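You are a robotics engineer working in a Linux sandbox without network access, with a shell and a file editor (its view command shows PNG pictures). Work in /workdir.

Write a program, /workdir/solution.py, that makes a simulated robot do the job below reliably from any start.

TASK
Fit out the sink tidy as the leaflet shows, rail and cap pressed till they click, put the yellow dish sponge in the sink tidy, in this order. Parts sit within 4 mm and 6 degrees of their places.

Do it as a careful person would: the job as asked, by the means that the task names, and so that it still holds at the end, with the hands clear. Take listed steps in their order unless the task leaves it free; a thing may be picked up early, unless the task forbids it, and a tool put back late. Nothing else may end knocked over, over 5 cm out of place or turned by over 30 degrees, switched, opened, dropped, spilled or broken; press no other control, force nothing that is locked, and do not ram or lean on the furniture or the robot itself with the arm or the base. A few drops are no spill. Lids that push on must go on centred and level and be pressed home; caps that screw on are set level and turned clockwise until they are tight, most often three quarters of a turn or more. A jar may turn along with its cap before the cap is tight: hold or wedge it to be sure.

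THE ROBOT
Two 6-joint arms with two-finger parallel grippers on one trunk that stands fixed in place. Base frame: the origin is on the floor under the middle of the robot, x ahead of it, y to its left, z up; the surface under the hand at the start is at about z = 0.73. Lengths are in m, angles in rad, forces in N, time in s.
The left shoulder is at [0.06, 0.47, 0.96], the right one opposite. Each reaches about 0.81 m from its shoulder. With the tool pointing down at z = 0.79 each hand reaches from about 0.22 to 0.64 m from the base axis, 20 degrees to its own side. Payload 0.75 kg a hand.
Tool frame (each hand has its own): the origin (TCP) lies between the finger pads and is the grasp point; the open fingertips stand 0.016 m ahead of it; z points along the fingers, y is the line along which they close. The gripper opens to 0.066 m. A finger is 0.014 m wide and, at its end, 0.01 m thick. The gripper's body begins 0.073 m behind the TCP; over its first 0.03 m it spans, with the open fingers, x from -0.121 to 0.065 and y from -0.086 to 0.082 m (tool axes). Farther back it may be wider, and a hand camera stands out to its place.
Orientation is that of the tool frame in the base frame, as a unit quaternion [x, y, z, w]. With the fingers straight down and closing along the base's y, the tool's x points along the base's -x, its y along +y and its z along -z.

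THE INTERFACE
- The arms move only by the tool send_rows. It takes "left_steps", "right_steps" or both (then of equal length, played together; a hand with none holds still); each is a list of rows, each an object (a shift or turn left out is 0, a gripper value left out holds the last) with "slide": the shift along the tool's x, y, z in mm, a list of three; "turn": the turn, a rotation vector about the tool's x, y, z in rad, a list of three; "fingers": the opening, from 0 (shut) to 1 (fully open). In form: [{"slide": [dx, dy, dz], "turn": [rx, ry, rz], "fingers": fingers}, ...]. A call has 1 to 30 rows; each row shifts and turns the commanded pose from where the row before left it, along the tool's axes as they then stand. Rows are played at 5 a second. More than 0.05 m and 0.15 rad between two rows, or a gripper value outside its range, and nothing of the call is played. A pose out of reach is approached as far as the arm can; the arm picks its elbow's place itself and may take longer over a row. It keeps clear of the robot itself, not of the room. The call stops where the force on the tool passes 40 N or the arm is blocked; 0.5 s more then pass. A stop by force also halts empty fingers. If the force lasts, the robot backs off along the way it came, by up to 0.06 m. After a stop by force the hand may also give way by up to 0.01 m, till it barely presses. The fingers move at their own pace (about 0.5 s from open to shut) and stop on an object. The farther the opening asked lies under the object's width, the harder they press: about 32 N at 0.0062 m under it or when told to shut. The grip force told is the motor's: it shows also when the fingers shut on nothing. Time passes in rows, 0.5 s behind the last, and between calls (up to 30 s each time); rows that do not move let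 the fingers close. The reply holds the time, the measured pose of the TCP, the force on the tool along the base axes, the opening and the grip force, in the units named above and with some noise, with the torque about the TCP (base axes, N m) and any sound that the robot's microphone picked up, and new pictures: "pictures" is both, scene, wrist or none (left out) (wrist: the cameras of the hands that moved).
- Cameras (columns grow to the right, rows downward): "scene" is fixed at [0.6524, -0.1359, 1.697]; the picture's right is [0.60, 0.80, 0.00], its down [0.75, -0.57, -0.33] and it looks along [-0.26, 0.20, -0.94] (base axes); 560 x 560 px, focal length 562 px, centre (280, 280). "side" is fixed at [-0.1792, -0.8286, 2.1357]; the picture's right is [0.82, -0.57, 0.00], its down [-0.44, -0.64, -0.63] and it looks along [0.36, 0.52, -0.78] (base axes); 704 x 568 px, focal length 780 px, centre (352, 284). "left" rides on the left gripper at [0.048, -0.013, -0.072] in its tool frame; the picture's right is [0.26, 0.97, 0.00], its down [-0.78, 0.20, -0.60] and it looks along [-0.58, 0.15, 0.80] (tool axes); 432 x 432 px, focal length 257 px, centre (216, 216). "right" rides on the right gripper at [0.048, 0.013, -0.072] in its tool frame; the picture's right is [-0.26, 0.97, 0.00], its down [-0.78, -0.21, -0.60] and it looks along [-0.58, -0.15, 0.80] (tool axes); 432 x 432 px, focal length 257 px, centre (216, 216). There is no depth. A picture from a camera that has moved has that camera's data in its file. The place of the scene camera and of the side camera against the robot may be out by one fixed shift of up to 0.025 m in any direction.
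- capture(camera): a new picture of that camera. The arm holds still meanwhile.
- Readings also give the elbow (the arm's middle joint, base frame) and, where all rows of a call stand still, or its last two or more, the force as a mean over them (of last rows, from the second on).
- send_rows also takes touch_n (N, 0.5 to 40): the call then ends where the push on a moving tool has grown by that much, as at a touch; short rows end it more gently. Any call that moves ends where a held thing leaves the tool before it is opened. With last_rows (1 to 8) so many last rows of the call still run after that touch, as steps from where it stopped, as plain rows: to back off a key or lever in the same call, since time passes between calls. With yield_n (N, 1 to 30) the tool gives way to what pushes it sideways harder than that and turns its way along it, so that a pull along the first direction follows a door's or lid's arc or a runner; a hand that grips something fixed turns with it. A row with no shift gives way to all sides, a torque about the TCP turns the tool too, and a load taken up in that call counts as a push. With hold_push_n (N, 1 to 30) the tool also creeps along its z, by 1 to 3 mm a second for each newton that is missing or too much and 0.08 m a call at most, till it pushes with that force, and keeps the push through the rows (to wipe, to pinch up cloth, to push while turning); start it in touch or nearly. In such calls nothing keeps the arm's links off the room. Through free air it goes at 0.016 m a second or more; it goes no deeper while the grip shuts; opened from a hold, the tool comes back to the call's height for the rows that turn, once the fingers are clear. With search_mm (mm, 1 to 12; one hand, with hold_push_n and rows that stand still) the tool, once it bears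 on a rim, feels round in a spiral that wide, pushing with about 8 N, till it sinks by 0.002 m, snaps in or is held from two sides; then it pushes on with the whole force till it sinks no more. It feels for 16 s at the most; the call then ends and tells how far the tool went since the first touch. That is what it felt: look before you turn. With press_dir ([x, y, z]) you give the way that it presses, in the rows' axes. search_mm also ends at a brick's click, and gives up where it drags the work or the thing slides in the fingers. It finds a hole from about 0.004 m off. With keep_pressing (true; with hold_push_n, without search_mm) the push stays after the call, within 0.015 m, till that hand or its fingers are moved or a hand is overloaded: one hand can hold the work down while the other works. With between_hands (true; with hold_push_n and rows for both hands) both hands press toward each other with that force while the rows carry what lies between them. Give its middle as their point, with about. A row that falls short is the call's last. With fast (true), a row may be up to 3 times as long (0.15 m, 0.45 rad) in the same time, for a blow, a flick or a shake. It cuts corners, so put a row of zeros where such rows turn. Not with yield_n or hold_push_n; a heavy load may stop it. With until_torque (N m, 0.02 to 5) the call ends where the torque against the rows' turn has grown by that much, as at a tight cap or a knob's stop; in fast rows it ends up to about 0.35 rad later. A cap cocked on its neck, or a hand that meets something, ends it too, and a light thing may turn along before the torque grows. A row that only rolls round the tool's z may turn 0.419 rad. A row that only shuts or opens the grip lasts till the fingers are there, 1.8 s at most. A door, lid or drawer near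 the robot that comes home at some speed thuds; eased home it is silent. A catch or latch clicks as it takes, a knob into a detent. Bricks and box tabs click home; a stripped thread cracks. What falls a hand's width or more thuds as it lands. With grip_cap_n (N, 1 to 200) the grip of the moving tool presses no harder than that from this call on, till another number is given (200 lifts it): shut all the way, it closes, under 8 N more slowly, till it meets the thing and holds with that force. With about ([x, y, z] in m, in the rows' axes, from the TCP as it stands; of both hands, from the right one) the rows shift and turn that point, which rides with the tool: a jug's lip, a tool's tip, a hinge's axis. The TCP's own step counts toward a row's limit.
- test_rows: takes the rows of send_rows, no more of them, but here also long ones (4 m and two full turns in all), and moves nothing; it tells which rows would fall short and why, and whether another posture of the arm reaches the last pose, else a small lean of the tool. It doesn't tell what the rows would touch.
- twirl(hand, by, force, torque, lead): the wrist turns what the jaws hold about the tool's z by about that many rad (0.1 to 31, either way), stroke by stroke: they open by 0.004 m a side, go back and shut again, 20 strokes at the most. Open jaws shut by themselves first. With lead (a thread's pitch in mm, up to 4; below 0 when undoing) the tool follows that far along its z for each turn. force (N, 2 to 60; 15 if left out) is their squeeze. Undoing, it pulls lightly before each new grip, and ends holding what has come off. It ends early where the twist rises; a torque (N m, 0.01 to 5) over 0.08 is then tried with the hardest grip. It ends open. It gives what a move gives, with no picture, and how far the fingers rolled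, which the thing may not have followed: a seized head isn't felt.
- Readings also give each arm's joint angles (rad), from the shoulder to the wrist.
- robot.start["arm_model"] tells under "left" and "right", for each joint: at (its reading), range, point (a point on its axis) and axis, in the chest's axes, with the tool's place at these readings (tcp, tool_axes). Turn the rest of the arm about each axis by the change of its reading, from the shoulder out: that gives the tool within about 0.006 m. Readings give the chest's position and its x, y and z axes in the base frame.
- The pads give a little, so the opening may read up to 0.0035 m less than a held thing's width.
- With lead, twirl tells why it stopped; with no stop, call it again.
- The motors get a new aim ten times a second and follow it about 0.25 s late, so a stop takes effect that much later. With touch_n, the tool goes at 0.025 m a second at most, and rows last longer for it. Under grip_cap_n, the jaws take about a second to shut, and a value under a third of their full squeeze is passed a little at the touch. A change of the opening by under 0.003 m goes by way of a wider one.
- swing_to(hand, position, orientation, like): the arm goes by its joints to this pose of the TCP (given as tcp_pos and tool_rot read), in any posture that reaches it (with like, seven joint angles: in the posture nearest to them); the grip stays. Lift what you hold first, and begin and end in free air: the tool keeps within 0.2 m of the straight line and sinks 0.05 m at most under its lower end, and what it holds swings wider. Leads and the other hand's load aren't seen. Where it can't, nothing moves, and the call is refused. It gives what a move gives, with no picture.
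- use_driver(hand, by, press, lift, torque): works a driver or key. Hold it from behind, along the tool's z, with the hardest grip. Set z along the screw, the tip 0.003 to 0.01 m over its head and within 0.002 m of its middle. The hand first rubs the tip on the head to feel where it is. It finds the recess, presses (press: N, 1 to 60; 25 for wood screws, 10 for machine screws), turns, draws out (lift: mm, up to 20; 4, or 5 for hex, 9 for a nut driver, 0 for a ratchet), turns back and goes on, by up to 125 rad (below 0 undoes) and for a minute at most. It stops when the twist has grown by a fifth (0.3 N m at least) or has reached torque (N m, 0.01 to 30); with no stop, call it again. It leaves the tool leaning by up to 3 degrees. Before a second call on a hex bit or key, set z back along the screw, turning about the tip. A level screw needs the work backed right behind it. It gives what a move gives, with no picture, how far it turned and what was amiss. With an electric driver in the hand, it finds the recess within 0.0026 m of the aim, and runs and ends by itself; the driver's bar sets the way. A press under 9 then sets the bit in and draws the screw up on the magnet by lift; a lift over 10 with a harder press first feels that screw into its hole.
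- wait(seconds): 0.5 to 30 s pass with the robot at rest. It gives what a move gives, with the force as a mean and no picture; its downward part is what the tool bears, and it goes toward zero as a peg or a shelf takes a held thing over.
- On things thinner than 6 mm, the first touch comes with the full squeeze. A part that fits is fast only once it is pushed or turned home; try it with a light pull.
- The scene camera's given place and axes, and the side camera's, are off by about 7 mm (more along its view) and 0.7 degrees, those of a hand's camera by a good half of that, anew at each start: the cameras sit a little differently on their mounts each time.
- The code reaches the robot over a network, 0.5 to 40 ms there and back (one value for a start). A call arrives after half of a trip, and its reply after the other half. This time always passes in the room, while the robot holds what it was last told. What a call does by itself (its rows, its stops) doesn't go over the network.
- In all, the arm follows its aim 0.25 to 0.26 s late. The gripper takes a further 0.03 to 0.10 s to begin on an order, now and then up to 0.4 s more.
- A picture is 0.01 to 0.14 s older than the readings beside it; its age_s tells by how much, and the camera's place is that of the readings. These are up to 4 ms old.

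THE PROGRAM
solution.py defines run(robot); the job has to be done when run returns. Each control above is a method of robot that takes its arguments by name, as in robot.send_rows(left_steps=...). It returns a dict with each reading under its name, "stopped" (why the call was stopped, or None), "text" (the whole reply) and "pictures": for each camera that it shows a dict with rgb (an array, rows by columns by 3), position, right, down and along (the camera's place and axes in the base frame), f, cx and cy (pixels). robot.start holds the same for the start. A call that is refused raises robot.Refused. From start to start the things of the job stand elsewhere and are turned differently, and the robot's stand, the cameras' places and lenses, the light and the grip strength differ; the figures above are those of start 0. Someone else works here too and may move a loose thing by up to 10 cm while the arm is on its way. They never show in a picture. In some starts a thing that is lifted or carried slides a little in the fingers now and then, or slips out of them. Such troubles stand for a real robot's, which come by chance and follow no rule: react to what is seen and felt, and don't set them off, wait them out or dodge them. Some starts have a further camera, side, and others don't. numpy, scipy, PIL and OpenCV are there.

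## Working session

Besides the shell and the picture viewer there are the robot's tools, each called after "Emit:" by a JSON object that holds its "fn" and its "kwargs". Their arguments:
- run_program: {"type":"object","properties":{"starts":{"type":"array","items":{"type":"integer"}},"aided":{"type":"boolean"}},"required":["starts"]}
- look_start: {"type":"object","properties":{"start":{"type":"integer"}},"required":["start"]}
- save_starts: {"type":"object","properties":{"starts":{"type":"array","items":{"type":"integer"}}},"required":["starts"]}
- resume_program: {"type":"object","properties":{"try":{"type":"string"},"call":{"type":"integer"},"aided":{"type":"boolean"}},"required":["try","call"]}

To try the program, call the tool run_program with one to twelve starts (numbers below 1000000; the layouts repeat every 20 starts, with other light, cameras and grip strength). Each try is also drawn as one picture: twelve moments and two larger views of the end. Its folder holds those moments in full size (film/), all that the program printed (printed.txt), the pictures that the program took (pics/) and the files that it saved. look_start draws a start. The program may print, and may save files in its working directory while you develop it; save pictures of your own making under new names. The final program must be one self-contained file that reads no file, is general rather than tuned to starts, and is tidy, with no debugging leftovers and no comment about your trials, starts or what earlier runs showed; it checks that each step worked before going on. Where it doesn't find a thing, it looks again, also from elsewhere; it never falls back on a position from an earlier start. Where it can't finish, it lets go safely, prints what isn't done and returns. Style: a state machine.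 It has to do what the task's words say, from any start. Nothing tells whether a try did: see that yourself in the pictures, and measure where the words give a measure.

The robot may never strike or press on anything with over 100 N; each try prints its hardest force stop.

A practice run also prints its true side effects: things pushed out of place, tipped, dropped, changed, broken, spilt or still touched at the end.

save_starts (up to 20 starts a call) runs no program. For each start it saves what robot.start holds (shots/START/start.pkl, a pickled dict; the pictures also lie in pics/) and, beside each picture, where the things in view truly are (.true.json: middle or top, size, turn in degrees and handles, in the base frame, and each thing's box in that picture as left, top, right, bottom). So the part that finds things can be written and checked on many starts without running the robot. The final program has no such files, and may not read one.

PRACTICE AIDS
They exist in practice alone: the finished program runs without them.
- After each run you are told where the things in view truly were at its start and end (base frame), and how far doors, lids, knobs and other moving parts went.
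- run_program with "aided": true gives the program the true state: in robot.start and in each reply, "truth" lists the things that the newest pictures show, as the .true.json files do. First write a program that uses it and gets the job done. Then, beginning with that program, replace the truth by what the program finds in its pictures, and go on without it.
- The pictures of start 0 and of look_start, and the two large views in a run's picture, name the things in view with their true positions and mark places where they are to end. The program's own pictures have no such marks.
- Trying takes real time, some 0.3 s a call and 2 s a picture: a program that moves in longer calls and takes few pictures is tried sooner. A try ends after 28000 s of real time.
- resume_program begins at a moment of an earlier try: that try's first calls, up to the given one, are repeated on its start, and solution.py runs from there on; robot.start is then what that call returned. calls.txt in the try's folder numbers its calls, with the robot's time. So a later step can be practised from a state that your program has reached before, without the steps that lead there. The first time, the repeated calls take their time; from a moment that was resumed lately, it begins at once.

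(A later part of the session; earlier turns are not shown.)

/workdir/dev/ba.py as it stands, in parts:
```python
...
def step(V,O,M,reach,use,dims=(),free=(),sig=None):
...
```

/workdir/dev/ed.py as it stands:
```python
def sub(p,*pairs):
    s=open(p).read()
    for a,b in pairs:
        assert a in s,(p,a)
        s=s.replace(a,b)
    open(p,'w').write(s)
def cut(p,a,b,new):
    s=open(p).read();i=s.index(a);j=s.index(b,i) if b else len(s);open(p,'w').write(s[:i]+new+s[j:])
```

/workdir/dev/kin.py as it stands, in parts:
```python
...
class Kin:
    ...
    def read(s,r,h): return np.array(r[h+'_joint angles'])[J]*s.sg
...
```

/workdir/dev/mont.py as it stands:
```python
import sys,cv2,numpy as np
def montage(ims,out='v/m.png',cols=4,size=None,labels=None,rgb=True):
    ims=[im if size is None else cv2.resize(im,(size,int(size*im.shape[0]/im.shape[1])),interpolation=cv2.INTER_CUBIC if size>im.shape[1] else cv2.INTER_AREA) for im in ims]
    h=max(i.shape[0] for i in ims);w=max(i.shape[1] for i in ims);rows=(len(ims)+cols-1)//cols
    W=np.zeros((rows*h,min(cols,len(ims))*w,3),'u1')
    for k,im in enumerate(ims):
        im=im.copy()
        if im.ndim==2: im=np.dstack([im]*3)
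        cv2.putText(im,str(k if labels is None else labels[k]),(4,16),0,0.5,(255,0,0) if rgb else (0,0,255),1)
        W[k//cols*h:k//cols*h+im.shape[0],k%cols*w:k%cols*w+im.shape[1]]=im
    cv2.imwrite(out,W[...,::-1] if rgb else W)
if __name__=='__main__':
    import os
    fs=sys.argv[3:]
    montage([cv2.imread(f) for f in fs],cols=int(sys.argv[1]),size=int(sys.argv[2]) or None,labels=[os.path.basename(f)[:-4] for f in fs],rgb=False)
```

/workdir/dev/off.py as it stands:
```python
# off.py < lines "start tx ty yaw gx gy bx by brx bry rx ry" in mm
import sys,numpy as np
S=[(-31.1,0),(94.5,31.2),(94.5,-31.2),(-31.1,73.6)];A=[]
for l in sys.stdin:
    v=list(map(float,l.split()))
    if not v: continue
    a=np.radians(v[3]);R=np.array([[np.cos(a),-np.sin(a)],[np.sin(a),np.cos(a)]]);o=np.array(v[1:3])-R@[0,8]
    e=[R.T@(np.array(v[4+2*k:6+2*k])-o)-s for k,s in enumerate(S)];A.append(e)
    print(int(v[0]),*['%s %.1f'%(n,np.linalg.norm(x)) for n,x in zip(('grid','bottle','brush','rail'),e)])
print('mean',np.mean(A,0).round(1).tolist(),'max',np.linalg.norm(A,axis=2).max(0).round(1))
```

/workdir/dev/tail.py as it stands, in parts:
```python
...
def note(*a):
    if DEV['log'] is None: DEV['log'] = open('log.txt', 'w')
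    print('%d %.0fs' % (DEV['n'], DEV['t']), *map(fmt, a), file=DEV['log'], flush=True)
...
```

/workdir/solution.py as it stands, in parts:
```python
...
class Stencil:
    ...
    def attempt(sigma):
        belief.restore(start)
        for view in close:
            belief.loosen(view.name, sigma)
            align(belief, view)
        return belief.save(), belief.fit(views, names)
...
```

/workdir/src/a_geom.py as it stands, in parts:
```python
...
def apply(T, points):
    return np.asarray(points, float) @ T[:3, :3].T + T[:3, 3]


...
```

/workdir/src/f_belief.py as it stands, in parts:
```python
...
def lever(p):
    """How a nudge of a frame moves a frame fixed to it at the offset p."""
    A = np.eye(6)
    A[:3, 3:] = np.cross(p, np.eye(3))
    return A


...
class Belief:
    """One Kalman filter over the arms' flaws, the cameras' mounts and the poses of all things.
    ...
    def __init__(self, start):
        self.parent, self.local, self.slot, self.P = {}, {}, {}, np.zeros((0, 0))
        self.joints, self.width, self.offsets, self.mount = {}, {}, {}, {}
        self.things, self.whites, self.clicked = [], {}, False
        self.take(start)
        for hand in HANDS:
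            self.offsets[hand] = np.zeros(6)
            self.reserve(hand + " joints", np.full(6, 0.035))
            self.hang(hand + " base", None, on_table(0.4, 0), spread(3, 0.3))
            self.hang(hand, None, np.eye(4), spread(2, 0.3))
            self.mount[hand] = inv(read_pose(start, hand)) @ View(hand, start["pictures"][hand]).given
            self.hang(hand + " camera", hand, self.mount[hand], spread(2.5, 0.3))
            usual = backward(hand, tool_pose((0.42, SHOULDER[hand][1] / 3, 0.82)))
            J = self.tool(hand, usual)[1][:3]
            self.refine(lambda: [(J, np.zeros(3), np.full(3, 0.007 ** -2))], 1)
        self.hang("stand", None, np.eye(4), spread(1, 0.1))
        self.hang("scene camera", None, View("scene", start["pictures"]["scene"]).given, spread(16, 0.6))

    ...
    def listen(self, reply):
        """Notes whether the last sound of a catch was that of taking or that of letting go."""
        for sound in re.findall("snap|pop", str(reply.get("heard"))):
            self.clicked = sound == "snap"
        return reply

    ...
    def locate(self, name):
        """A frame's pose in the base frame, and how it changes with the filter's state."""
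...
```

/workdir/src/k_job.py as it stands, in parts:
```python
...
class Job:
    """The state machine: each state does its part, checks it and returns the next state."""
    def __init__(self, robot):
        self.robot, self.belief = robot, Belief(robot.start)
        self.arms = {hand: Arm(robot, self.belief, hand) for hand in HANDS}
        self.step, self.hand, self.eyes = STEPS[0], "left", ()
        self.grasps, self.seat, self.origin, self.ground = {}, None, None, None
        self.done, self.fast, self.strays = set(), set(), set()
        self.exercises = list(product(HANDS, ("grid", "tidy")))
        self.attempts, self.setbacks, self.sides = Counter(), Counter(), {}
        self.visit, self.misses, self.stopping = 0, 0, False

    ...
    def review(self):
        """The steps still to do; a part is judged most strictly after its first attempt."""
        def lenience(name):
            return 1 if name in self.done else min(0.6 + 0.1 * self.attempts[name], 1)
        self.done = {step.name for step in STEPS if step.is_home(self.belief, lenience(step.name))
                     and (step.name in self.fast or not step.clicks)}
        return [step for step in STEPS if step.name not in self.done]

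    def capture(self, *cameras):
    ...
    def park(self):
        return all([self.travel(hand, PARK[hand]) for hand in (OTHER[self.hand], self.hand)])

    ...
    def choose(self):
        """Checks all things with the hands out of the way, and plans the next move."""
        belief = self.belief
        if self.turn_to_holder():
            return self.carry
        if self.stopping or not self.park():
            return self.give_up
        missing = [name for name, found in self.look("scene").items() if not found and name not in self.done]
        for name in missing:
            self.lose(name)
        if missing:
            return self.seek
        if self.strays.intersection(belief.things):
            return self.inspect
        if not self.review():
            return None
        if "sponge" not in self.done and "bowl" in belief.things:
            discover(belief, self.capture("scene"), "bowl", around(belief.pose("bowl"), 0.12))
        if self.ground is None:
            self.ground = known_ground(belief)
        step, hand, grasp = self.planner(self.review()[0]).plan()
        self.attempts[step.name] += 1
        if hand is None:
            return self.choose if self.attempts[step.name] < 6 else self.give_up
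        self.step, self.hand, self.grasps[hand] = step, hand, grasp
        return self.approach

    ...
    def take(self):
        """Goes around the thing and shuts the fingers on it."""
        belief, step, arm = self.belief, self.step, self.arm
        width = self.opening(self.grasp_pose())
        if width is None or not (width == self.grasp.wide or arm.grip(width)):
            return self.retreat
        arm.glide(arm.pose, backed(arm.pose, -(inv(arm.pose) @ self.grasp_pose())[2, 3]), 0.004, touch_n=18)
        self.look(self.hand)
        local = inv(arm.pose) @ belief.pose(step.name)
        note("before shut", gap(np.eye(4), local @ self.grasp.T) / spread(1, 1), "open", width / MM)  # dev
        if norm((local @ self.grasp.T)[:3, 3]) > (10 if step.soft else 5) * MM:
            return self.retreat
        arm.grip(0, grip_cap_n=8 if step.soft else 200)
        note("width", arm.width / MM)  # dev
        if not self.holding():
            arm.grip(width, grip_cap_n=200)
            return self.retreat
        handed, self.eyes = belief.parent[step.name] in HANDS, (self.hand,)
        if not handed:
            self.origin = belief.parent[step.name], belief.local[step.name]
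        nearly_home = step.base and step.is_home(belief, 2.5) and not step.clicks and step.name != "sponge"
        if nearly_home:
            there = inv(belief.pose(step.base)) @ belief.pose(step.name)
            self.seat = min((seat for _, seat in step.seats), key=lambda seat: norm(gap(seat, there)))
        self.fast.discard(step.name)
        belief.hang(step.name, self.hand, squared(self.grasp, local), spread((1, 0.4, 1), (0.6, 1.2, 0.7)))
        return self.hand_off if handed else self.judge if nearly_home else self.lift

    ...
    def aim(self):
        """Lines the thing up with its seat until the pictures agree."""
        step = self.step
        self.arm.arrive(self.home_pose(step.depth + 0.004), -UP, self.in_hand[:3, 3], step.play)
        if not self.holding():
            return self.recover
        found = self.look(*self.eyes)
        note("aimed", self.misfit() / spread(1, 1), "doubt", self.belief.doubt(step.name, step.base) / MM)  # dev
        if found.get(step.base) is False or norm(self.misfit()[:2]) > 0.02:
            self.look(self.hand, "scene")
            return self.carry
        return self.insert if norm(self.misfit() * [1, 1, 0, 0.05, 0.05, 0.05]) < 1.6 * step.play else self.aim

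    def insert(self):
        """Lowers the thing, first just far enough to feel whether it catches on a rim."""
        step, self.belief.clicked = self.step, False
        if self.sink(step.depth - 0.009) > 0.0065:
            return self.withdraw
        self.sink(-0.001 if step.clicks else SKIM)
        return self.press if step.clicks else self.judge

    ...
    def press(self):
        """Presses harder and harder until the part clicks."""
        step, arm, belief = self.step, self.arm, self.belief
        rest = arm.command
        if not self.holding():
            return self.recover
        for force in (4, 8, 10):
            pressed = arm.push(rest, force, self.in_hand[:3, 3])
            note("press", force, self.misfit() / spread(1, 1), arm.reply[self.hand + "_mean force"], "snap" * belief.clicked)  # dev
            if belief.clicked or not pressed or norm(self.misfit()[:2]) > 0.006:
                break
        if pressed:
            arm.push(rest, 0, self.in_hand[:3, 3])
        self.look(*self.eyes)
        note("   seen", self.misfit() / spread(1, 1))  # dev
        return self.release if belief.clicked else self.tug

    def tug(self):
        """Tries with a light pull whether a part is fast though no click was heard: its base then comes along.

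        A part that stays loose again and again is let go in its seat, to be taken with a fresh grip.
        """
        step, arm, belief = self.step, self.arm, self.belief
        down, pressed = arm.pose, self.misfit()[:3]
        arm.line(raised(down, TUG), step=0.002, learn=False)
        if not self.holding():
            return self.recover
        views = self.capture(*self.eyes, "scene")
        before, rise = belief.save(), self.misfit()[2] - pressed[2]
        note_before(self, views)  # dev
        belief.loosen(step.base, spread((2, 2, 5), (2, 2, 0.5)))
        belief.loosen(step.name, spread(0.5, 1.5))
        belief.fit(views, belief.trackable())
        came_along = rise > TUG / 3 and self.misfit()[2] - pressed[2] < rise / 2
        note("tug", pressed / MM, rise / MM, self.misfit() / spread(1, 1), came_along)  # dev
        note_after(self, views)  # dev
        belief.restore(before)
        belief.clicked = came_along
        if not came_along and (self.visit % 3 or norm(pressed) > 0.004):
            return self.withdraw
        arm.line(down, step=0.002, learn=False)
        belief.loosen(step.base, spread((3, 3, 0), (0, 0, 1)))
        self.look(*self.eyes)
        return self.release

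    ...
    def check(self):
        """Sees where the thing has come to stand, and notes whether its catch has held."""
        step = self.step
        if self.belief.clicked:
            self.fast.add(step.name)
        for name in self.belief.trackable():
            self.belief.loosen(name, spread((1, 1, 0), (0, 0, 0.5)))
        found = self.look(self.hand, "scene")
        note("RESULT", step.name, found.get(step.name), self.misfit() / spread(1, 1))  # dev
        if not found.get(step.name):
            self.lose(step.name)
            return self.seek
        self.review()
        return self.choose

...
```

Emit:
{"fn": "run_program", "kwargs": {"starts": [100,101,102,105,108,111,103,107]}}

```text
start 100: the program ran to its end; ended at 717 s after 408 calls; force stops 0; side effects: none; picture: runs/031_start100/film.png
truly, at the start (base frame, m): sink tidy middle [0.382, 0.051, 0.748], turned -88.0 degrees; drain grid middle [0.56, 0.046, 0.76], turned -83.0 degrees; soap bottle middle [0.382, -0.184, 0.783], turned -16.0 degrees; pot brush middle [0.382, -0.292, 0.769], turned -169.0 degrees; cloth rail middle [0.514, -0.19, 0.799], turned -60.0 degrees; soap cap middle [0.299, -0.135, 0.743], turned 103.0 degrees; dish sponge middle [0.455, 0.321, 0.75]; sink tidy top [0.373, 0.081, 0.741], turned -88.0 degrees; steel bowl middle [0.454, 0.363, 0.767], turned -89.0 degrees; dish sponge middle [0.453, 0.405, 0.75]; leaflet middle [0.758, 0.13, 0.863], turned -87.0 degrees; rail block middle [0.514, -0.19, 0.75], turned -60.0 degrees
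truly, at the end (base frame, m): sink tidy middle [0.382, 0.05, 0.748], turned -88.0 degrees; drain grid middle [0.373, 0.081, 0.765], turned -88.0 degrees; soap bottle middle [0.409, -0.045, 0.788], turned -101.0 degrees; pot brush middle [0.346, -0.045, 0.774], turned -140.0 degrees; cloth rail middle [0.447, 0.083, 0.799], turned -88.0 degrees; soap cap middle [0.409, -0.045, 0.846], turned -178.0 degrees; dish sponge middle [0.369, 0.084, 0.757]; sink tidy top [0.373, 0.081, 0.741], turned -88.0 degrees; dish sponge middle [0.453, 0.405, 0.75]; steel bowl middle [0.454, 0.363, 0.767], turned -89.0 degrees
The tidy is fitted out and the sponge is in it.

start 101: the program ran to its end; ended at 1032 s after 610 calls; force stops 0; side effects: none; picture: runs/031_start101/film.png
truly, at the start (base frame, m): sink tidy middle [0.383, -0.138, 0.748], turned -86.0 degrees; drain grid middle [0.585, -0.045, 0.76], turned 85.0 degrees; soap bottle middle [0.319, -0.343, 0.783], turned 93.0 degrees; pot brush middle [0.514, -0.234, 0.769], turned -104.0 degrees; cloth rail middle [0.603, -0.346, 0.799], turned -93.0 degrees; soap cap middle [0.515, -0.441, 0.743], turned 4.0 degrees; dish sponge middle [0.436, 0.163, 0.75]; sink tidy top [0.373, -0.108, 0.741], turned -86.0 degrees; steel bowl middle [0.432, 0.205, 0.767], turned -83.0 degrees; dish sponge middle [0.427, 0.246, 0.75]; rail block middle [0.603, -0.346, 0.75], turned -93.0 degrees; leaflet middle [0.779, -0.057, 0.863], turned -91.0 degrees
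truly, at the end (base frame, m): sink tidy middle [0.384, -0.138, 0.748], turned -87.0 degrees; drain grid middle [0.373, -0.108, 0.765], turned 94.0 degrees; soap bottle middle [0.412, -0.232, 0.788], turned -66.0 degrees; pot brush middle [0.352, -0.235, 0.774], turned 46.0 degrees; cloth rail middle [0.447, -0.103, 0.799], turned -86.0 degrees; soap cap middle [0.412, -0.232, 0.846], turned 169.0 degrees; dish sponge middle [0.369, -0.095, 0.757]; sink tidy top [0.374, -0.108, 0.741], turned -87.0 degrees; dish sponge middle [0.427, 0.246, 0.75]; steel bowl middle [0.432, 0.205, 0.767], turned -83.0 degrees
The tidy is fitted out and the sponge is in it.

start 102: the program ran to its end; ended at 877 s after 490 calls; force stops 0; side effects: none; picture: runs/031_start102/film.png
truly, at the start (base frame, m): sink tidy middle [0.353, 0.044, 0.748], turned -94.0 degrees; drain grid middle [0.519, 0.09, 0.76], turned -90.0 degrees; soap bottle middle [0.287, -0.173, 0.783], turned -168.0 degrees; pot brush middle [0.666, -0.216, 0.769], turned -129.0 degrees; cloth rail middle [0.513, -0.187, 0.799], turned -68.0 degrees; soap cap middle [0.313, -0.318, 0.743], turned -173.0 degrees; dish sponge middle [0.403, 0.328, 0.75]; sink tidy top [0.348, 0.076, 0.741], turned -94.0 degrees; rail block middle [0.513, -0.187, 0.75], turned -68.0 degrees; steel bowl middle [0.393, 0.369, 0.767], turned -77.0 degrees; dish sponge middle [0.384, 0.41, 0.75]
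truly, at the end (base frame, m): sink tidy middle [0.353, 0.042, 0.748], turned -95.0 degrees; drain grid middle [0.349, 0.072, 0.765], turned -94.0 degrees; soap bottle middle [0.368, -0.053, 0.788], turned -43.0 degrees; pot brush middle [0.306, -0.049, 0.774], turned -115.0 degrees; cloth rail middle [0.421, 0.067, 0.799], turned -95.0 degrees; soap cap middle [0.368, -0.053, 0.846], turned -50.0 degrees; dish sponge middle [0.344, 0.072, 0.757]; sink tidy top [0.348, 0.074, 0.741], turned -95.0 degrees; dish sponge middle [0.384, 0.41, 0.75]; steel bowl middle [0.393, 0.369, 0.767], turned -77.0 degrees
The brush is no longer in the fingers.
The tidy is fitted out and the sponge is in it.

start 105: the program ran to its end; ended at 683 s after 394 calls; force stops 0; side effects: none; picture: runs/031_start105/film.png
truly, at the start (base frame, m): sink tidy middle [0.438, 0.107, 0.748], turned -101.0 degrees; drain grid middle [0.615, 0.149, 0.76], turned -92.0 degrees; soap bottle middle [0.414, -0.144, 0.783], turned -69.0 degrees; pot brush middle [0.546, -0.158, 0.769], turned -59.0 degrees; cloth rail middle [0.648, -0.158, 0.799], turned -85.0 degrees; soap cap middle [0.496, -0.236, 0.743], turned 14.0 degrees; dish sponge middle [0.491, 0.381, 0.75]; sink tidy top [0.435, 0.139, 0.741], turned -101.0 degrees; steel bowl middle [0.493, 0.423, 0.767], turned -92.0 degrees; dish sponge middle [0.494, 0.465, 0.75]
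truly, at the end (base frame, m): sink tidy middle [0.437, 0.105, 0.748], turned -101.0 degrees; drain grid middle [0.434, 0.137, 0.765], turned -101.0 degrees; soap bottle middle [0.441, 0.007, 0.788], turned 103.0 degrees; pot brush middle [0.38, 0.019, 0.774], turned -40.0 degrees; cloth rail middle [0.507, 0.123, 0.799], turned -101.0 degrees; soap cap middle [0.441, 0.007, 0.846], turned -29.0 degrees; dish sponge middle [0.43, 0.134, 0.757]; sink tidy top [0.434, 0.137, 0.741], turned -101.0 degrees; steel bowl middle [0.493, 0.423, 0.767], turned -92.0 degrees; dish sponge middle [0.494, 0.465, 0.75]
The tidy is fitted out and the sponge is in it.

start 108: the program ran to its end; ended at 638 s after 387 calls; force stops 0; side effects: none; picture: runs/031_start108/film.png
truly, at the start (base frame, m): sink tidy middle [0.381, -0.093, 0.748], turned -80.0 degrees; drain grid middle [0.562, -0.057, 0.76], turned -85.0 degrees; soap bottle middle [0.353, -0.367, 0.783], turned 55.0 degrees; pot brush middle [0.316, -0.287, 0.769], turned 97.0 degrees; cloth rail middle [0.571, -0.293, 0.799], turned -54.0 degrees; soap cap middle [0.386, -0.446, 0.743], turned 162.0 degrees; dish sponge middle [0.471, 0.167, 0.75]; sink tidy top [0.367, -0.064, 0.741], turned -80.0 degrees; rail block middle [0.571, -0.293, 0.75], turned -54.0 degrees; steel bowl middle [0.462, 0.208, 0.767], turned -79.0 degrees; dish sponge middle [0.454, 0.249, 0.75]; leaflet middle [0.766, -0.051, 0.863], turned -91.0 degrees
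truly, at the end (base frame, m): sink tidy middle [0.381, -0.094, 0.748], turned -79.0 degrees; drain grid middle [0.366, -0.064, 0.765], turned -79.0 degrees; soap bottle middle [0.422, -0.18, 0.788], turned 155.0 degrees; pot brush middle [0.36, -0.194, 0.774], turned 105.0 degrees; cloth rail middle [0.44, -0.051, 0.799], turned 101.0 degrees; soap cap middle [0.422, -0.18, 0.846], turned 88.0 degrees; dish sponge middle [0.368, -0.064, 0.757]; sink tidy top [0.367, -0.065, 0.741], turned -79.0 degrees; dish sponge middle [0.454, 0.249, 0.75]; steel bowl middle [0.462, 0.208, 0.767], turned -79.0 degrees; rail block middle [0.571, -0.293, 0.75], turned -54.0 degrees
The tidy is fitted out and the sponge is in it.

start 111: the program ran to its end; ended at 722 s after 397 calls; force stops 0; side effects: none; picture: runs/031_start111/film.png
truly, at the start (base frame, m): sink tidy middle [0.34, -0.084, 0.748], turned 76.0 degrees; drain grid middle [0.53, -0.03, 0.76], turned 90.0 degrees; soap bottle middle [0.395, -0.289, 0.783], turned -134.0 degrees; pot brush middle [0.273, -0.308, 0.769], turned -162.0 degrees; cloth rail middle [0.56, -0.25, 0.799], turned -86.0 degrees; soap cap middle [0.484, -0.357, 0.743], turned -122.0 degrees; dish sponge middle [0.422, 0.204, 0.75]; sink tidy top [0.34, -0.116, 0.741], turned 76.0 degrees; steel bowl middle [0.415, 0.245, 0.767], turned -80.0 degrees; dish sponge middle [0.408, 0.287, 0.75]; rail block middle [0.56, -0.25, 0.75], turned -86.0 degrees; leaflet middle [0.722, 0.012, 0.863], turned -89.0 degrees
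truly, at the end (base frame, m): sink tidy middle [0.338, -0.084, 0.748], turned 75.0 degrees; drain grid middle [0.34, -0.117, 0.765], turned 75.0 degrees; soap bottle middle [0.339, 0.014, 0.788], turned 147.0 degrees; pot brush middle [0.399, -0.001, 0.774], turned -145.0 degrees; cloth rail middle [0.267, -0.098, 0.799], turned 76.0 degrees; soap cap middle [0.339, 0.014, 0.846], turned -139.0 degrees; dish sponge middle [0.34, -0.102, 0.757]; sink tidy top [0.338, -0.116, 0.741], turned 75.0 degrees; dish sponge middle [0.408, 0.287, 0.75]; steel bowl middle [0.415, 0.245, 0.767], turned -80.0 degrees
The tidy is fitted out and the sponge is in it.

start 103: the program ran to its end; ended at 1068 s after 663 calls; force stops 0; side effects: none; picture: runs/031_start103/film.png
truly, at the start (base frame, m): sink tidy middle [0.4, -0.126, 0.748], turned -88.0 degrees; drain grid middle [0.569, -0.06, 0.76], turned -90.0 degrees; soap bottle middle [0.433, -0.405, 0.783], turned -99.0 degrees; pot brush middle [0.593, -0.445, 0.769], turned 23.0 degrees; cloth rail middle [0.593, -0.273, 0.799], turned -85.0 degrees; soap cap middle [0.293, -0.305, 0.743], turned -60.0 degrees; dish sponge middle [0.411, 0.149, 0.75]; sink tidy top [0.39, -0.096, 0.741], turned -88.0 degrees; steel bowl middle [0.412, 0.191, 0.767], turned -92.0 degrees; rail block middle [0.593, -0.273, 0.75], turned -85.0 degrees; dish sponge middle [0.413, 0.233, 0.75]; leaflet middle [0.748, 0.063, 0.863], turned -87.0 degrees
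truly, at the end (base frame, m): sink tidy middle [0.4, -0.126, 0.748], turned -87.0 degrees; drain grid middle [0.39, -0.097, 0.765], turned -87.0 degrees; soap bottle middle [0.426, -0.218, 0.788], turned 6.0 degrees; pot brush middle [0.365, -0.222, 0.774], turned 27.0 degrees; cloth rail middle [0.464, -0.092, 0.799], turned -87.0 degrees; soap cap middle [0.426, -0.218, 0.846], turned -79.0 degrees; dish sponge middle [0.389, -0.079, 0.757]; sink tidy top [0.39, -0.095, 0.741], turned -87.0 degrees; dish sponge middle [0.413, 0.233, 0.75]; steel bowl middle [0.412, 0.191, 0.767], turned -92.0 degrees
The tidy is fitted out and the sponge is in it.

start 107: the program ran to its end; ended at 1051 s after 611 calls; force stops 0; side effects: none; picture: runs/031_start107/film.png
truly, at the start (base frame, m): sink tidy middle [0.326, 0.044, 0.748], turned -88.0 degrees; drain grid middle [0.494, 0.039, 0.76], turned -85.0 degrees; soap bottle middle [0.321, -0.273, 0.783], turned -24.0 degrees; pot brush middle [0.407, -0.176, 0.769], turned -119.0 degrees; cloth rail middle [0.523, -0.227, 0.799], turned -88.0 degrees; soap cap middle [0.405, -0.251, 0.743], turned -20.0 degrees; dish sponge middle [0.382, 0.306, 0.75]; sink tidy top [0.317, 0.074, 0.741], turned -88.0 degrees; rail block middle [0.523, -0.227, 0.75], turned -88.0 degrees; steel bowl middle [0.388, 0.348, 0.767], turned -99.0 degrees; dish sponge middle [0.395, 0.389, 0.75]
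truly, at the end (base frame, m): sink tidy middle [0.325, 0.042, 0.748], turned -88.0 degrees; drain grid middle [0.316, 0.074, 0.765], turned -87.0 degrees; soap bottle middle [0.351, -0.051, 0.788], turned 12.0 degrees; pot brush middle [0.289, -0.054, 0.774], turned 167.0 degrees; cloth rail middle [0.389, 0.076, 0.799], turned 92.0 degrees; soap cap middle [0.351, -0.051, 0.846], turned 91.0 degrees; dish sponge middle [0.317, 0.073, 0.757]; sink tidy top [0.316, 0.073, 0.741], turned -88.0 degrees; dish sponge middle [0.395, 0.389, 0.75]; steel bowl middle [0.388, 0.348, 0.767], turned -99.0 degrees; rail block middle [0.522, -0.227, 0.75], turned -88.0 degrees
The tidy is fitted out and the sponge is in it.
```

```bash
cd /workdir; python3 dev/sum.py 031; for s in 100 101 102 103 105 107 108 111; do echo -n "== $s: "; grep -E "s tug |TEXT heard|UNHEARD|RESULT (rail|cap)" runs/031_start$s/log.txt | sed -E -e 's/ [0-9]+s / /' -e 's/TEXT heard //' -e 's/tug \[[^]]*\] ([-0-9.]+) \[[^ ]* [^ ]* ([^ ]*).*\] /tug(\1>\2)/' -e 's/RESULT ([a-z]+).*/[\1 let go]/' | tr '\n' ';'; echo; done
```

```text
100 | gri/l 0.5 | rai/r WITHDRAW@143 0.7 | bot/r 1.0 | cap/r 0.1 | bru/r 0.7 | spo/l 4.2 END 716s 784s
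101 | gri/r 0.6 | rai/r WITHDRAW@135 WITHDRAW@157 2.6 WITHDRAW@248 2.2 | bot/r 0.8 | cap/r WITHDRAW@369 WITHDRAW@391 1.5 0.5 | bru/r 1.9 | spo/l 29.5 END 1032s 1061s
102 | gri/l 1.9 | rai/r WITHDRAW@148 WITHDRAW@173 0.7 | bot/r 1.7 | cap/r 0.3 | bru/r SLIP@346 MOVED@363 brush 0.5 | bot/r 1.4 | spo/l 4.7 END 877s 932s
103 | gri/r 1.9 | rai/r WITHDRAW@148 WITHDRAW@173 1.6 WITHDRAW@265 WITHDRAW@292 1.7 | bot/r 1.5 | cap/r WITHDRAW@415 WITHDRAW@437 0.8 0.2 | bot/r 1.0 | bru/r 1.2 | spo/l 29.0 END 1068s 1107s
105 | gri/l 1.0 | rai/r WITHDRAW@143 WITHDRAW@159 0.7 | bot/r 1.4 | cap/r 0.3 | bru/r 0.6 | spo/l 4.5 END 683s 755s
107 | gri/l 1.2 | rai/r WITHDRAW@138 WITHDRAW@183 0.9 | rai/l 0.7 | bot/r 1.2 | cap/r WITHDRAW@361 WITHDRAW@383 1.7 0.5 | bru/r 0.6 | spo/l 18.8 | bot/r 0.8 END 1051s 1136s
108 | gri/r 1.2 | rai/r WITHDRAW@143 1.9 | bot/r 1.9 | cap/r 0.4 | bru/r 0.7 | spo/l 19.3 END 638s 693s
111 | gri/r 1.0 | rai/r WITHDRAW@141 2.7 | bot/r 1.5 | cap/r 0.4 | bru/r 1.7 | spo/l 29.0 END 722s 824s
== 100: 131 snap;131 UNHEARD;143 tug(1.11>0.4)False;144 pop;170 snap;180 [rail let go];281 snap;281 UNHEARD;289 tug(7.88>0.3)True;297 [cap let go];
== 101: 135 tug(7.48>9.9)False;157 tug(9.16>11.6)False;179 tug(8.28>10.4)False;189 [rail let go];236 snap;236 UNHEARD;248 tug(2.78>0.8)False;249 pop;262 snap;273 [rail let go];369 tug(10.72>12.6)False;391 tug(11.20>13.2)False;412 tug(10.31>12.2)False;422 [cap let go];461 snap;461 UNHEARD;470 tug(8.28>1.1)True;478 [cap let go];
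== 102: 136 snap;136 UNHEARD;148 tug(1.53>1.2)False;149 pop;192 snap;202 [rail let go];303 snap;303 UNHEARD;311 tug(5.59>0.7)True;319 [cap let go];
== 103: 148 tug(8.81>12.7)False;173 tug(8.51>10.6)False;194 tug(7.91>10.6)False;204 [rail let go];265 tug(7.21>3.7)False;280 snap;280 UNHEARD;288 pop;292 tug(7.82>7.7)False;310 snap;321 [rail let go];415 tug(9.63>9.8)False;437 tug(9.81>12.6)False;459 tug(9.12>11.2)False;469 [cap let go];512 snap;512 UNHEARD;520 tug(7.21>0.2)True;528 [cap let go];
== 105: 131 snap;131 UNHEARD;143 tug(1.53>-0.9)False;144 pop;173 snap;184 [rail let go];287 snap;287 UNHEARD;295 tug(6.21>-0.2)True;303 [cap let go];
== 107: 138 tug(6.61>7.8)False;183 tug(6.00>8.9)False;203 snap;203 UNHEARD;204 pop;207 tug(2.95>4.1)False;217 [rail let go];263 snap;273 [rail let go];361 tug(8.10>9.1)False;383 tug(8.03>12.4)False;405 tug(9.23>11.8)False;415 [cap let go];452 snap;452 UNHEARD;460 tug(6.15>0.0)True;468 [cap let go];
== 108: 132 snap;132 UNHEARD;139 pop;143 tug(10.13>9.8)False;160 snap;171 [rail let go];277 snap;277 UNHEARD;285 tug(6.31>0.1)True;293 [cap let go];
== 111: 129 snap;129 UNHEARD;137 pop;141 tug(9.09>9.6)False;162 snap;172 [rail let go];281 snap;281 UNHEARD;289 tug(10.71>-0.3)True;297 [cap let go];
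```

```bash
cd /workdir && cat dev/q14.py; ./py dev/q14.py 031_start107 bottle 56 130 2>&1 | awk '{printf "%s | ", $0} NR%3==0{print ""}' | cut -c1-220; ./lg 031_start107 570 611 'look#|arrive|support' | cut -c1-120
```

```text
# misfit of a part over the looks of a run
exec(open("/workdir/dev/lib.py").read())
r,name,a,b=sys.argv[1],sys.argv[2],int(sys.argv[3]),int(sys.argv[4])
st=[s for s in STEPS if s.name==name][0]
for k in range(a,b+1):
    try: B,V,d=load_look(r,k)
    except FileNotFoundError: break
    if name not in B.things: continue
    L=inv(B.pose(st.base))@B.pose(name)
    print(k,d['step'],[v.name[0] for v in V],B.parent[name],(L[:3,3]-st.seats[0][1][:3,3])/MM,'tilt %.1f'%(tilt_of(L)/DEG),'doubt %.1f'%(B.doubt(name,st.base)/MM))
Traceback (most recent call last): |   File "/workdir/dev/q14.py", line 10, in <module> |     print(k,d['step'],[v.name[0] for v in V],B.parent[name],(L[:3,3]-st.seats[0][1][:3,3])/MM,'tilt %.1f'%(tilt_of(L)/DEG),'doubt 
570 direct bottle 0.45 right
570 STATE approach bottle right
575   loose hands 0.85 0.82
575   refind sponge 0 20 0.65
575   refind sponge 0.12 20 0.30
575 STATE line_up bottle right
581   loose hands 0.79 0.81
581   refind sponge 0 14 0.14
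581   refind sponge 0.12 16 0.19
581 STATE take bottle right
584   loose hands 0.76 0.79
584   refind tidy 0 87 0.57
584   refind tidy 0.12 89 0.55
584 before shut [-0.6 -0.5 -1.1 1.0 -0.5 1.2] open 66.00
585 width 50.40
585 STATE judge bottle right
587   loose hands 0.77 0.77
587   refind tidy 0 97 0.57
587   refind tidy 0.12 96 0.62
587    seen [-2.5 -2.4 0.1 0.2 0.2 -1.8]
587 STATE centre bottle right
588 centre [-0.7 -1.0 0.5 -0.2 0.3 -0.0]
589 centre [1.4 1.0 0.7 0.0 -0.3 0.2]
590 centre [-2.5 -0.2 0.6 -0.1 0.5 -0.2]
591 centre [2.6 0.5 2.7 -0.1 -0.5 0.1]
591 STATE judge bottle right
593    seen [2.5 0.6 3.0 -0.0 -0.5 -0.5]
593 STATE centre bottle right
594 centre [-2.3 0.1 3.1 -0.1 0.5 -0.2]
595 centre [2.8 1.7 2.4 0.3 -0.7 -0.2]
596 centre [-0.9 0.3 2.6 0.0 0.1 0.2]
597 centre [1.0 1.6 1.5 0.4 -0.3 0.1]
597 STATE judge bottle right
599    seen [1.0 1.7 1.6 0.5 -0.3 -0.4]
599 STATE centre bottle right
600 centre [-0.7 -1.0 2.8 -0.2 0.2 -0.1]
601 centre [-0.1 0.1 2.2 0.1 -0.0 -0.1]
601 STATE judge bottle right
603    seen [-0.3 -0.1 2.0 0.1 -0.1 -0.5]
603 STATE release bottle right
605 STATE check bottle right
608 RESULT bottle True [-0.4 -0.4 0.6 0.0 -0.1 -0.4]
608 STATE choose bottle right
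611 END real 1136s
```

```bash
cd /workdir && cat >> dev/lib.py <<'E'
def _doubt(self, name, other=None, point=(0, 0, 0)):
    (T, J), (frame, K) = self.locate(name), self.locate(other)
    p = apply(T, point)
    D = (lever(p - T[:3, 3]) @ J - lever(p - frame[:3, 3]) @ K)[:3]
    return np.sqrt(np.linalg.eigvalsh(D @ self.P @ D.T)[-1])
Belief.doubt=_doubt
E
./py dev/q14.py 031_start107 bottle 76 130 2>&1 | tr -d "'" | tr -s ' ' | awk '{printf "%s | ", $0} NR%2==0{print ""}' | cut -c1-220; cat dev/q15.py
```

```text
76 cap [r] tidy [ 0.18 -0.54 0.23] tilt 0.2 doubt 0.2 | 77 cap [r, s] tidy [ 0.34 -0.56 0.23] tilt 0.2 doubt 0.2 | 
78 cap [r, s] tidy [ 0.18 -0.65 0.24] tilt 0.1 doubt 0.2 | 79 cap [r] tidy [ 0.15 -0.66 0.22] tilt 0.1 doubt 0.2 | 
80 cap [r] tidy [ 0.06 -0.67 0.22] tilt 0.1 doubt 0.1 | 81 cap [r, s] tidy [ 0.43 -2.68 5.62] tilt 0.6 doubt 0.5 | 
82 cap [r] tidy [ 0.72 -2.16 0.22] tilt 0.1 doubt 0.1 | 83 cap [r, s] tidy [ 1.02 -2.3 0.23] tilt 0.1 doubt 0.2 | 
84 cap [s] tidy [ 1.23 -2.49 0.23] tilt 0.1 doubt 0.2 | 85 brush [r, s] tidy [ 1.18 -2.11 0.23] tilt 0.1 doubt 0.2 | 
86 brush [r, s] tidy [ 1.14 -2.02 0.25] tilt 0.1 doubt 0.2 | 87 brush [r] tidy [ 1.06 -1.91 0.24] tilt 0.0 doubt 0.2 | 
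88 brush [r, s] tidy [ 1.03 -1.85 0.24] tilt 0.0 doubt 0.3 | 89 brush [r, s] tidy [ 1.33 -2.04 0.26] tilt 0.0 doubt 0.2 | 
90 brush [r] tidy [ 1.37 -2.42 0.24] tilt 0.0 doubt 0.2 | 91 brush [r] tidy [ 1.41 -2.59 0.23] tilt 0.0 doubt 0.2 | 
92 brush [r] tidy [ 1.43 -2.51 0.22] tilt 0.0 doubt 0.2 | 93 brush [r, s] tidy [ 1.63 -2.16 0.2 ] tilt 0.0 doubt 0.2 | 
94 brush [s] tidy [ 1.65 -2.26 0.21] tilt 0.1 doubt 0.2 | 95 sponge [l, s] tidy [ 1.63 -2.36 0.21] tilt 0.1 doubt 0.2 | 
96 sponge [l, s] tidy [ 1.61 -2.49 0.22] tilt 0.1 doubt 0.2 | 97 sponge [l] tidy [ 1.61 -2.49 0.21] tilt 0.1 doubt 0.3 | 
98 sponge [l, s] tidy [ 1.55 -2.64 0.22] tilt 0.1 doubt 0.3 | 99 sponge [l, s] tidy [ 1.72 -2.72 0.21] tilt 0.1 doubt 0.2 | 
100 sponge [l] tidy [ 1.75 -2.72 0.2 ] tilt 0.1 doubt 0.3 | 101 sponge [l] tidy [ 1.78 -2.75 0.19] tilt 0.1 doubt 0.3 | 
102 sponge [l, s] tidy [ 1.81 -2.87 0.18] tilt 0.1 doubt 0.4 | 103 sponge [s] tidy [ 1.79 -2.96 0.19] tilt 0.1 doubt 0.3 | 
104 bottle [r, s] tidy [ 1.78 -2.11 0.19] tilt 0.1 doubt 0.2 | 105 bottle [r, s] tidy [ 1.9 -1.89 0.19] tilt 0.1 doubt 0.1 | 
106 bottle [r] tidy [ 1.96 -1.68 0.21] tilt 0.1 doubt 0.1 | 107 bottle [r] right [ 2.29 -2.52 0.11] tilt 0.3 doubt 0.2 | 
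108 bottle [r] right [-0.55 2.58 2.96] tilt 0.5 doubt 0.2 | 109 bottle [r] right [-1.63 1.02 1.61] tilt 0.5 doubt 0.2 | 
110 bottle [r] right [ 0.1 -0.3 2.03] tilt 0.1 doubt 0.2 | 111 bottle [r, s] tidy [ 0.43 -0.43 0.63] tilt 0.1 doubt 0.3 | 
112 bottle [s] tidy [ 0.22 -0.58 0.67] tilt 0.1 doubt 0.3 | 
# bottle offset (base axes) at release, before the cap goes on, after the press and at the end
exec(open("/workdir/dev/lib.py").read())
import re
def st(r,k):
    d=pickle.load(open(r+'/look%03d.pkl'%k,'rb'));B=Belief.__new__(Belief);B.restore(d['after']);return B
S={s.name:s for s in STEPS}
def off(B,n): return gap(B.pose(S[n].base)@S[n].seats[0][1],B.pose(n))[:3]/MM
for r in [d for a in sys.argv[1:] for d in sorted(glob.glob('runs/%s*'%a))]:
    L=open(r+'/log.txt').read().splitlines();state=None;rec={};last=None
    for l in L:
        m=re.search(r'STATE (\w+) (\w+) (\w+)',l)
        if m: state=m.groups()
        m=re.search(r'look#(\d+)',l)
        if m:
            k=last=int(m.group(1))
            if state[:2]==('judge','bottle') and 'aim' not in rec: rec['judge']=k
            if state[:2]==('check','bottle') and 'aim' not in rec: rec['check']=k
            if state[:2]==('aim','cap'): rec['aim']=k;hand=state[2]
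            if state[:2]==('check','cap'): rec['after']=k
    if len(rec)<4: continue
    try:
        o={k:off(st(r,v),'bottle') for k,v in rec.items()};o['end']=off(st(r,last),'bottle');Z=st(r,rec['judge']);h=Z.parent['bottle']
        print(r[5:].replace('_start',':'),hand[0],*['%s(%4.1f %4.1f)'%(k[:2],*v[:2]) for k,v in o.items()],'| rel %.1f'%norm((o['aim']-o['judge'])[:2]),'tool',(Z.pose(h)[:3,:3].T@((o['aim']-o['judge'])*[1,1,0])).round(1),'z%.1f'%o['judge'][2],'| press (%4.1f %4.1f)'%tuple((o['after']-o['aim'])[:2]),'end %.1f'%norm(o['end'][:2]))
    except Exception as e: print(r,e)
```

```bash
cd /workdir && python3 - <<'E'
exec(open('dev/ed.py').read())
sub('src/k_job.py',
("self.done, self.fast, self.strays = set(), set(), set()","self.done, self.passed, self.fast, self.strays = set(), set(), set(), set()"),
('''a part is judged most strictly after its first attempt."""''','''a part is judged most strictly after its first attempt, and least once it has passed."""'''),
("return 1 if name in self.done else min(","return 1 if name in self.passed else min("),
("""                     and (step.name in self.fast or not step.clicks)}
""","""                     and (step.name in self.fast or not step.clicks)}
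        self.passed |= self.done
"""),
("        self.fast.discard(step.name)\n","        self.fast.discard(step.name)\n        self.passed.discard(step.name)\n"))
E
grep -n "def review" -A11 src/k_job.py; ./build final && awk 'length>120' solution.py; ./build dev
```

```text
79:    def review(self):
80-        """The steps still to do; a part is judged most strictly after its first attempt, and least once it has passed."""
81-        def lenience(name):
82-            return 1 if name in self.passed else min(0.6 + 0.1 * self.attempts[name], 1)
83-        self.done = {step.name for step in STEPS if step.is_home(self.belief, lenience(step.name))
84-                     and (step.name in self.fast or not step.clicks)}
85-        self.passed |= self.done
86-        return [step for step in STEPS if step.name not in self.done]
87-
88-    def capture(self, *cameras):
89-        belief = self.belief
90-        belief.take(self.robot.wait(seconds=0.5))
2036 lines
        """The steps still to do; a part is judged most strictly after its first attempt, and least once it has passed."""
2131 lines
```

```bash
cd /workdir && python3 - <<'E'
exec(open('dev/ed.py').read())
sub('src/f_belief.py',
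('self.things, self.whites, self.clicked = [], {}, False','self.things, self.whites, self.sound = [], {}, None'),
('''        """Notes whether the last sound of a catch was that of taking or that of letting go."""
        for sound in re.findall("snap|pop", str(reply.get("heard"))):
            self.clicked = sound == "snap"
''','''        """Notes the last sound of a catch: a snap as it takes, or a pop as it lets go."""
        self.sound = [self.sound, *re.findall("snap|pop", str(reply.get("heard")))][-1]
'''))
sub('src/k_job.py',
("The steps still to do; a part is judged most strictly after its first attempt, and least once it has passed.","The steps still to do; a part is judged strictly at first, and less so once it has passed."),
('''        step, self.belief.clicked = self.step, False
''','''        step = self.step
'''),
('"snap" * belief.clicked)  # dev','belief.sound)  # dev'),
('if belief.clicked or not pressed','if belief.sound == "snap" or not pressed'),
('return self.release if belief.clicked else self.tug','return self.release if belief.sound == "snap" else self.tug'),
('        belief.clicked = came_along\n','        belief.sound = "snap" if came_along else None\n'),
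('        if self.belief.clicked:\n','        if self.belief.sound == "snap":\n'),
('''        if self.stopping or not self.park():
            return self.give_up
''','''        if self.stopping or not self.park():
            return self.give_up
        if belief.sound == "pop":
            self.fast.discard(self.step.name if self.step.clicks else "rail")
        belief.sound = None
'''))
E
grep -n "clicked\|\.sound" src/*.py | cut -c1-140
cat > dev/deaf.py <<'E'
# the first click of the cap is not heard; a pop is made up as the brush or the sponge is let go
_listen, _state = Belief.listen, dict(name=None, deaf={'rail'}, popped=False)
def listen(self, reply):
    if 'snap' in str(reply.get('heard')) and _state['name'] not in _state['deaf']:
        _state['deaf'].add(_state['name']); note('UNHEARD'); return reply
    return _listen(self, reply)
Belief.listen = listen
_insert = Job.insert
def insert(self):
    _state['name'] = self.step.name
    odd = int(abs(sum(self.robot.start['left_tcp_pos'])) * 1e4) % 2
    if self.step.name == ('brush', 'sponge')[odd] and not _state['popped']:
        _state['popped'] = True; self.belief.sound = 'pop'; note('FAKE POP')
    return _insert(self)
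Job.insert = insert
E
./build dev dev/deaf.py
```

```text
src/f_belief.py:27:        self.things, self.whites, self.sound = [], {}, None
src/f_belief.py:59:        self.sound = [self.sound, *re.findall("snap|pop", str(reply.get("heard")))][-1]
src/k_job.py:237:        if belief.sound == "pop":
src/k_job.py:239:        belief.sound = None
src/k_job.py:435:            note("press", force, self.misfit() / spread(1, 1), arm.reply[self.hand + "_mean force"], belief.sound)  # dev
src/k_job.py:436:            if belief.sound == "snap" or not pressed or norm(self.misfit()[:2]) > 0.006:
src/k_job.py:442:        return self.release if belief.sound == "snap" else self.tug
src/k_job.py:464:        belief.sound = "snap" if came_along else None
src/k_job.py:495:        if self.belief.sound == "snap":
2149 lines
```

Emit:
{"fn": "run_program", "kwargs": {"starts": [100,101,102,111]}}

```text
start 100: the program ran to its end; ended at 723 s after 435 calls; force stops 0; side effects: none; picture: runs/032_start100/film.png
truly, at the start (base frame, m): sink tidy middle [0.382, 0.051, 0.748], turned -88.0 degrees; drain grid middle [0.56, 0.046, 0.76], turned -83.0 degrees; soap bottle middle [0.382, -0.184, 0.783], turned -16.0 degrees; pot brush middle [0.382, -0.292, 0.769], turned -169.0 degrees; cloth rail middle [0.514, -0.19, 0.799], turned -60.0 degrees; soap cap middle [0.299, -0.135, 0.743], turned 103.0 degrees; dish sponge middle [0.455, 0.321, 0.75]; sink tidy top [0.373, 0.081, 0.741], turned -88.0 degrees; steel bowl middle [0.454, 0.363, 0.767], turned -89.0 degrees; dish sponge middle [0.453, 0.405, 0.75]; leaflet middle [0.758, 0.13, 0.863], turned -87.0 degrees; rail block middle [0.514, -0.19, 0.75], turned -60.0 degrees
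truly, at the end (base frame, m): sink tidy middle [0.382, 0.052, 0.748], turned -88.0 degrees; drain grid middle [0.372, 0.083, 0.765], turned -87.0 degrees; soap bottle middle [0.41, -0.041, 0.788], turned 179.0 degrees; pot brush middle [0.347, -0.044, 0.774], turned -102.0 degrees; cloth rail middle [0.446, 0.086, 0.799], turned 92.0 degrees; soap cap middle [0.41, -0.041, 0.846], turned -77.0 degrees; dish sponge middle [0.374, 0.081, 0.757]; sink tidy top [0.372, 0.083, 0.741], turned -88.0 degrees; dish sponge middle [0.453, 0.405, 0.75]; steel bowl middle [0.454, 0.363, 0.767], turned -89.0 degrees
The tidy is fitted out and the sponge is in it.

start 101: the program ran to its end; ended at 715 s after 433 calls; force stops 0; side effects: none; picture: runs/032_start101/film.png
truly, at the start (base frame, m): sink tidy middle [0.383, -0.138, 0.748], turned -86.0 degrees; drain grid middle [0.585, -0.045, 0.76], turned 85.0 degrees; soap bottle middle [0.319, -0.343, 0.783], turned 93.0 degrees; pot brush middle [0.514, -0.234, 0.769], turned -104.0 degrees; cloth rail middle [0.603, -0.346, 0.799], turned -93.0 degrees; soap cap middle [0.515, -0.441, 0.743], turned 4.0 degrees; dish sponge middle [0.436, 0.163, 0.75]; sink tidy top [0.373, -0.108, 0.741], turned -86.0 degrees; steel bowl middle [0.432, 0.205, 0.767], turned -83.0 degrees; dish sponge middle [0.427, 0.246, 0.75]; rail block middle [0.603, -0.346, 0.75], turned -93.0 degrees; leaflet middle [0.779, -0.057, 0.863], turned -91.0 degrees
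truly, at the end (base frame, m): sink tidy middle [0.382, -0.138, 0.748], turned -86.0 degrees; drain grid middle [0.371, -0.107, 0.765], turned 94.0 degrees; soap bottle middle [0.412, -0.229, 0.788], turned -67.0 degrees; pot brush middle [0.349, -0.236, 0.774], turned -119.0 degrees; cloth rail middle [0.444, -0.103, 0.799], turned -86.0 degrees; soap cap middle [0.412, -0.229, 0.846], turned 151.0 degrees; dish sponge middle [0.368, -0.095, 0.757]; sink tidy top [0.371, -0.108, 0.741], turned -86.0 degrees; dish sponge middle [0.427, 0.246, 0.75]; steel bowl middle [0.432, 0.205, 0.767], turned -83.0 degrees
The tidy is fitted out and the sponge is in it.

start 102: the program ran to its end; ended at 750 s after 434 calls; force stops 0; side effects: none; picture: runs/032_start102/film.png
truly, at the start (base frame, m): sink tidy middle [0.353, 0.044, 0.748], turned -94.0 degrees; drain grid middle [0.519, 0.09, 0.76], turned -90.0 degrees; soap bottle middle [0.287, -0.173, 0.783], turned -168.0 degrees; pot brush middle [0.666, -0.216, 0.769], turned -129.0 degrees; cloth rail middle [0.513, -0.187, 0.799], turned -68.0 degrees; soap cap middle [0.313, -0.318, 0.743], turned -173.0 degrees; dish sponge middle [0.403, 0.328, 0.75]; sink tidy top [0.348, 0.076, 0.741], turned -94.0 degrees; rail block middle [0.513, -0.187, 0.75], turned -68.0 degrees; steel bowl middle [0.393, 0.369, 0.767], turned -77.0 degrees; dish sponge middle [0.384, 0.41, 0.75]
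truly, at the end (base frame, m): sink tidy middle [0.353, 0.044, 0.748], turned -94.0 degrees; drain grid middle [0.347, 0.075, 0.765], turned -94.0 degrees; soap bottle middle [0.366, -0.052, 0.788], turned 149.0 degrees; pot brush middle [0.306, -0.047, 0.774], turned -146.0 degrees; cloth rail middle [0.421, 0.07, 0.799], turned 86.0 degrees; soap cap middle [0.366, -0.052, 0.846], turned -75.0 degrees; dish sponge middle [0.347, 0.076, 0.757]; sink tidy top [0.348, 0.076, 0.741], turned -94.0 degrees; dish sponge middle [0.384, 0.41, 0.75]; steel bowl middle [0.393, 0.369, 0.767], turned -77.0 degrees
The tidy is fitted out and the sponge is in it.

start 111: the program ran to its end; ended at 672 s after 392 calls; force stops 0; side effects: none; picture: runs/032_start111/film.png
truly, at the start (base frame, m): sink tidy middle [0.34, -0.084, 0.748], turned 76.0 degrees; drain grid middle [0.53, -0.03, 0.76], turned 90.0 degrees; soap bottle middle [0.395, -0.289, 0.783], turned -134.0 degrees; pot brush middle [0.273, -0.308, 0.769], turned -162.0 degrees; cloth rail middle [0.56, -0.25, 0.799], turned -86.0 degrees; soap cap middle [0.484, -0.357, 0.743], turned -122.0 degrees; dish sponge middle [0.422, 0.204, 0.75]; sink tidy top [0.34, -0.116, 0.741], turned 76.0 degrees; steel bowl middle [0.415, 0.245, 0.767], turned -80.0 degrees; dish sponge middle [0.408, 0.287, 0.75]; rail block middle [0.56, -0.25, 0.75], turned -86.0 degrees; leaflet middle [0.722, 0.012, 0.863], turned -89.0 degrees
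truly, at the end (base frame, m): sink tidy middle [0.34, -0.084, 0.748], turned 76.0 degrees; drain grid middle [0.341, -0.117, 0.765], turned 76.0 degrees; soap bottle middle [0.339, 0.012, 0.788], turned -169.0 degrees; pot brush middle [0.402, -0.002, 0.774], turned 62.0 degrees; cloth rail middle [0.27, -0.098, 0.799], turned 76.0 degrees; soap cap middle [0.339, 0.012, 0.846], turned 69.0 degrees; dish sponge middle [0.344, -0.099, 0.757]; sink tidy top [0.341, -0.116, 0.741], turned 76.0 degrees; dish sponge middle [0.408, 0.287, 0.75]; steel bowl middle [0.415, 0.245, 0.767], turned -80.0 degrees
The tidy is fitted out and the sponge is in it.
```

```bash
cd /workdir; python3 dev/sum.py 032; for s in 100 101 102 111; do echo -n "== $s: "; grep -E "s tug |TEXT heard|UNHEARD|FAKE|RESULT (rail|cap)|STATE lift rail" runs/032_start$s/log.txt | sed -E -e 's/ [0-9]+s / /' -e 's/TEXT heard //' -e 's/tug \[[^]]*\] ([-0-9.]+) \[[^ ]* [^ ]* ([^ ]*).*\] /tug(\1>\2)/' -e 's/RESULT ([a-z]+).*/[\1 let go]/' | tr '\n' ';'; echo; done; python3 dev/off.py <<'E'
100 382 52 -88 372 83 410 -41 347 -44 446 86
101 382 -138 -86 371 -107 412 -229 349 -236 444 -103
102 353 44 -94 347 75 366 -52 306 -47 421 70
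111 340 -84 76 341 -117 339 12 402 -2 270 -98
E
cp -r src src_ctx10b; ./build dev
```

```text
100 | gri/l 0.7 | rai/r 6.4 | rai/l | bot/r 1.7 | cap/r 0.4 | bru/r 0.6 | spo/l 2.8 | rai/l 0.7 END 722s 637s
101 | gri/r 1.5 | rai/r 2.0 | bot/r 0.9 | cap/r 0.4 | bru/r RETREAT@268 0.5 | spo/l 28.9 | rai/r 2.2 END 715s 610s
102 | gri/l 2.0 | rai/r 1.6 | bot/r 1.6 | cap/r MOVED@208 cap 0.6 | bru/r 0.8 | spo/l 3.6 | rai/l 0.9 END 750s 694s
111 | gri/r 0.8 | rai/r 2.2 | bot/r 0.8 | cap/r 0.5 | bru/r 0.5 | rai/r 2.6 | spo/l 29.4 END 672s 628s
== 100: 112 STATE lift rail right;134 snap;145 [rail let go];250 snap;250 UNHEARD;259 tug(7.58>0.8)True;267 [cap let go];362 FAKE POP;395 STATE lift rail left;396 pop;421 snap;432 [rail let go];
== 101: 107 STATE lift rail right;130 snap;140 [rail let go];232 snap;232 UNHEARD;241 tug(9.11>0.2)True;249 [cap let go];362 FAKE POP;392 STATE lift rail right;393 pop;419 snap;430 [rail let go];
== 102: 111 STATE lift rail right;137 snap;147 [rail let go];261 snap;261 UNHEARD;270 tug(5.45>1.8)True;278 [cap let go];364 FAKE POP;394 STATE lift rail left;395 pop;420 snap;431 [rail let go];
== 111: 103 STATE lift rail right;126 snap;137 [rail let go];224 snap;224 UNHEARD;232 tug(7.52>1.1)True;240 [cap let go];277 FAKE POP;309 STATE lift rail right;310 pop;336 snap;347 [rail let go];
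100 grid 0.9 bottle 1.6 brush 0.9 rail 0.8
101 grid 1.0 bottle 1.7 brush 1.1 rail 1.4
102 grid 0.6 bottle 3.6 brush 1.4 rail 0.6
111 grid 1.2 bottle 1.9 brush 1.1 rail 1.2
mean [[-0.2, -0.7], [-0.9, -0.2], [0.2, -0.5], [0.2, -0.6]] max [1.2 3.6 1.4 1.4]
2133 lines
```

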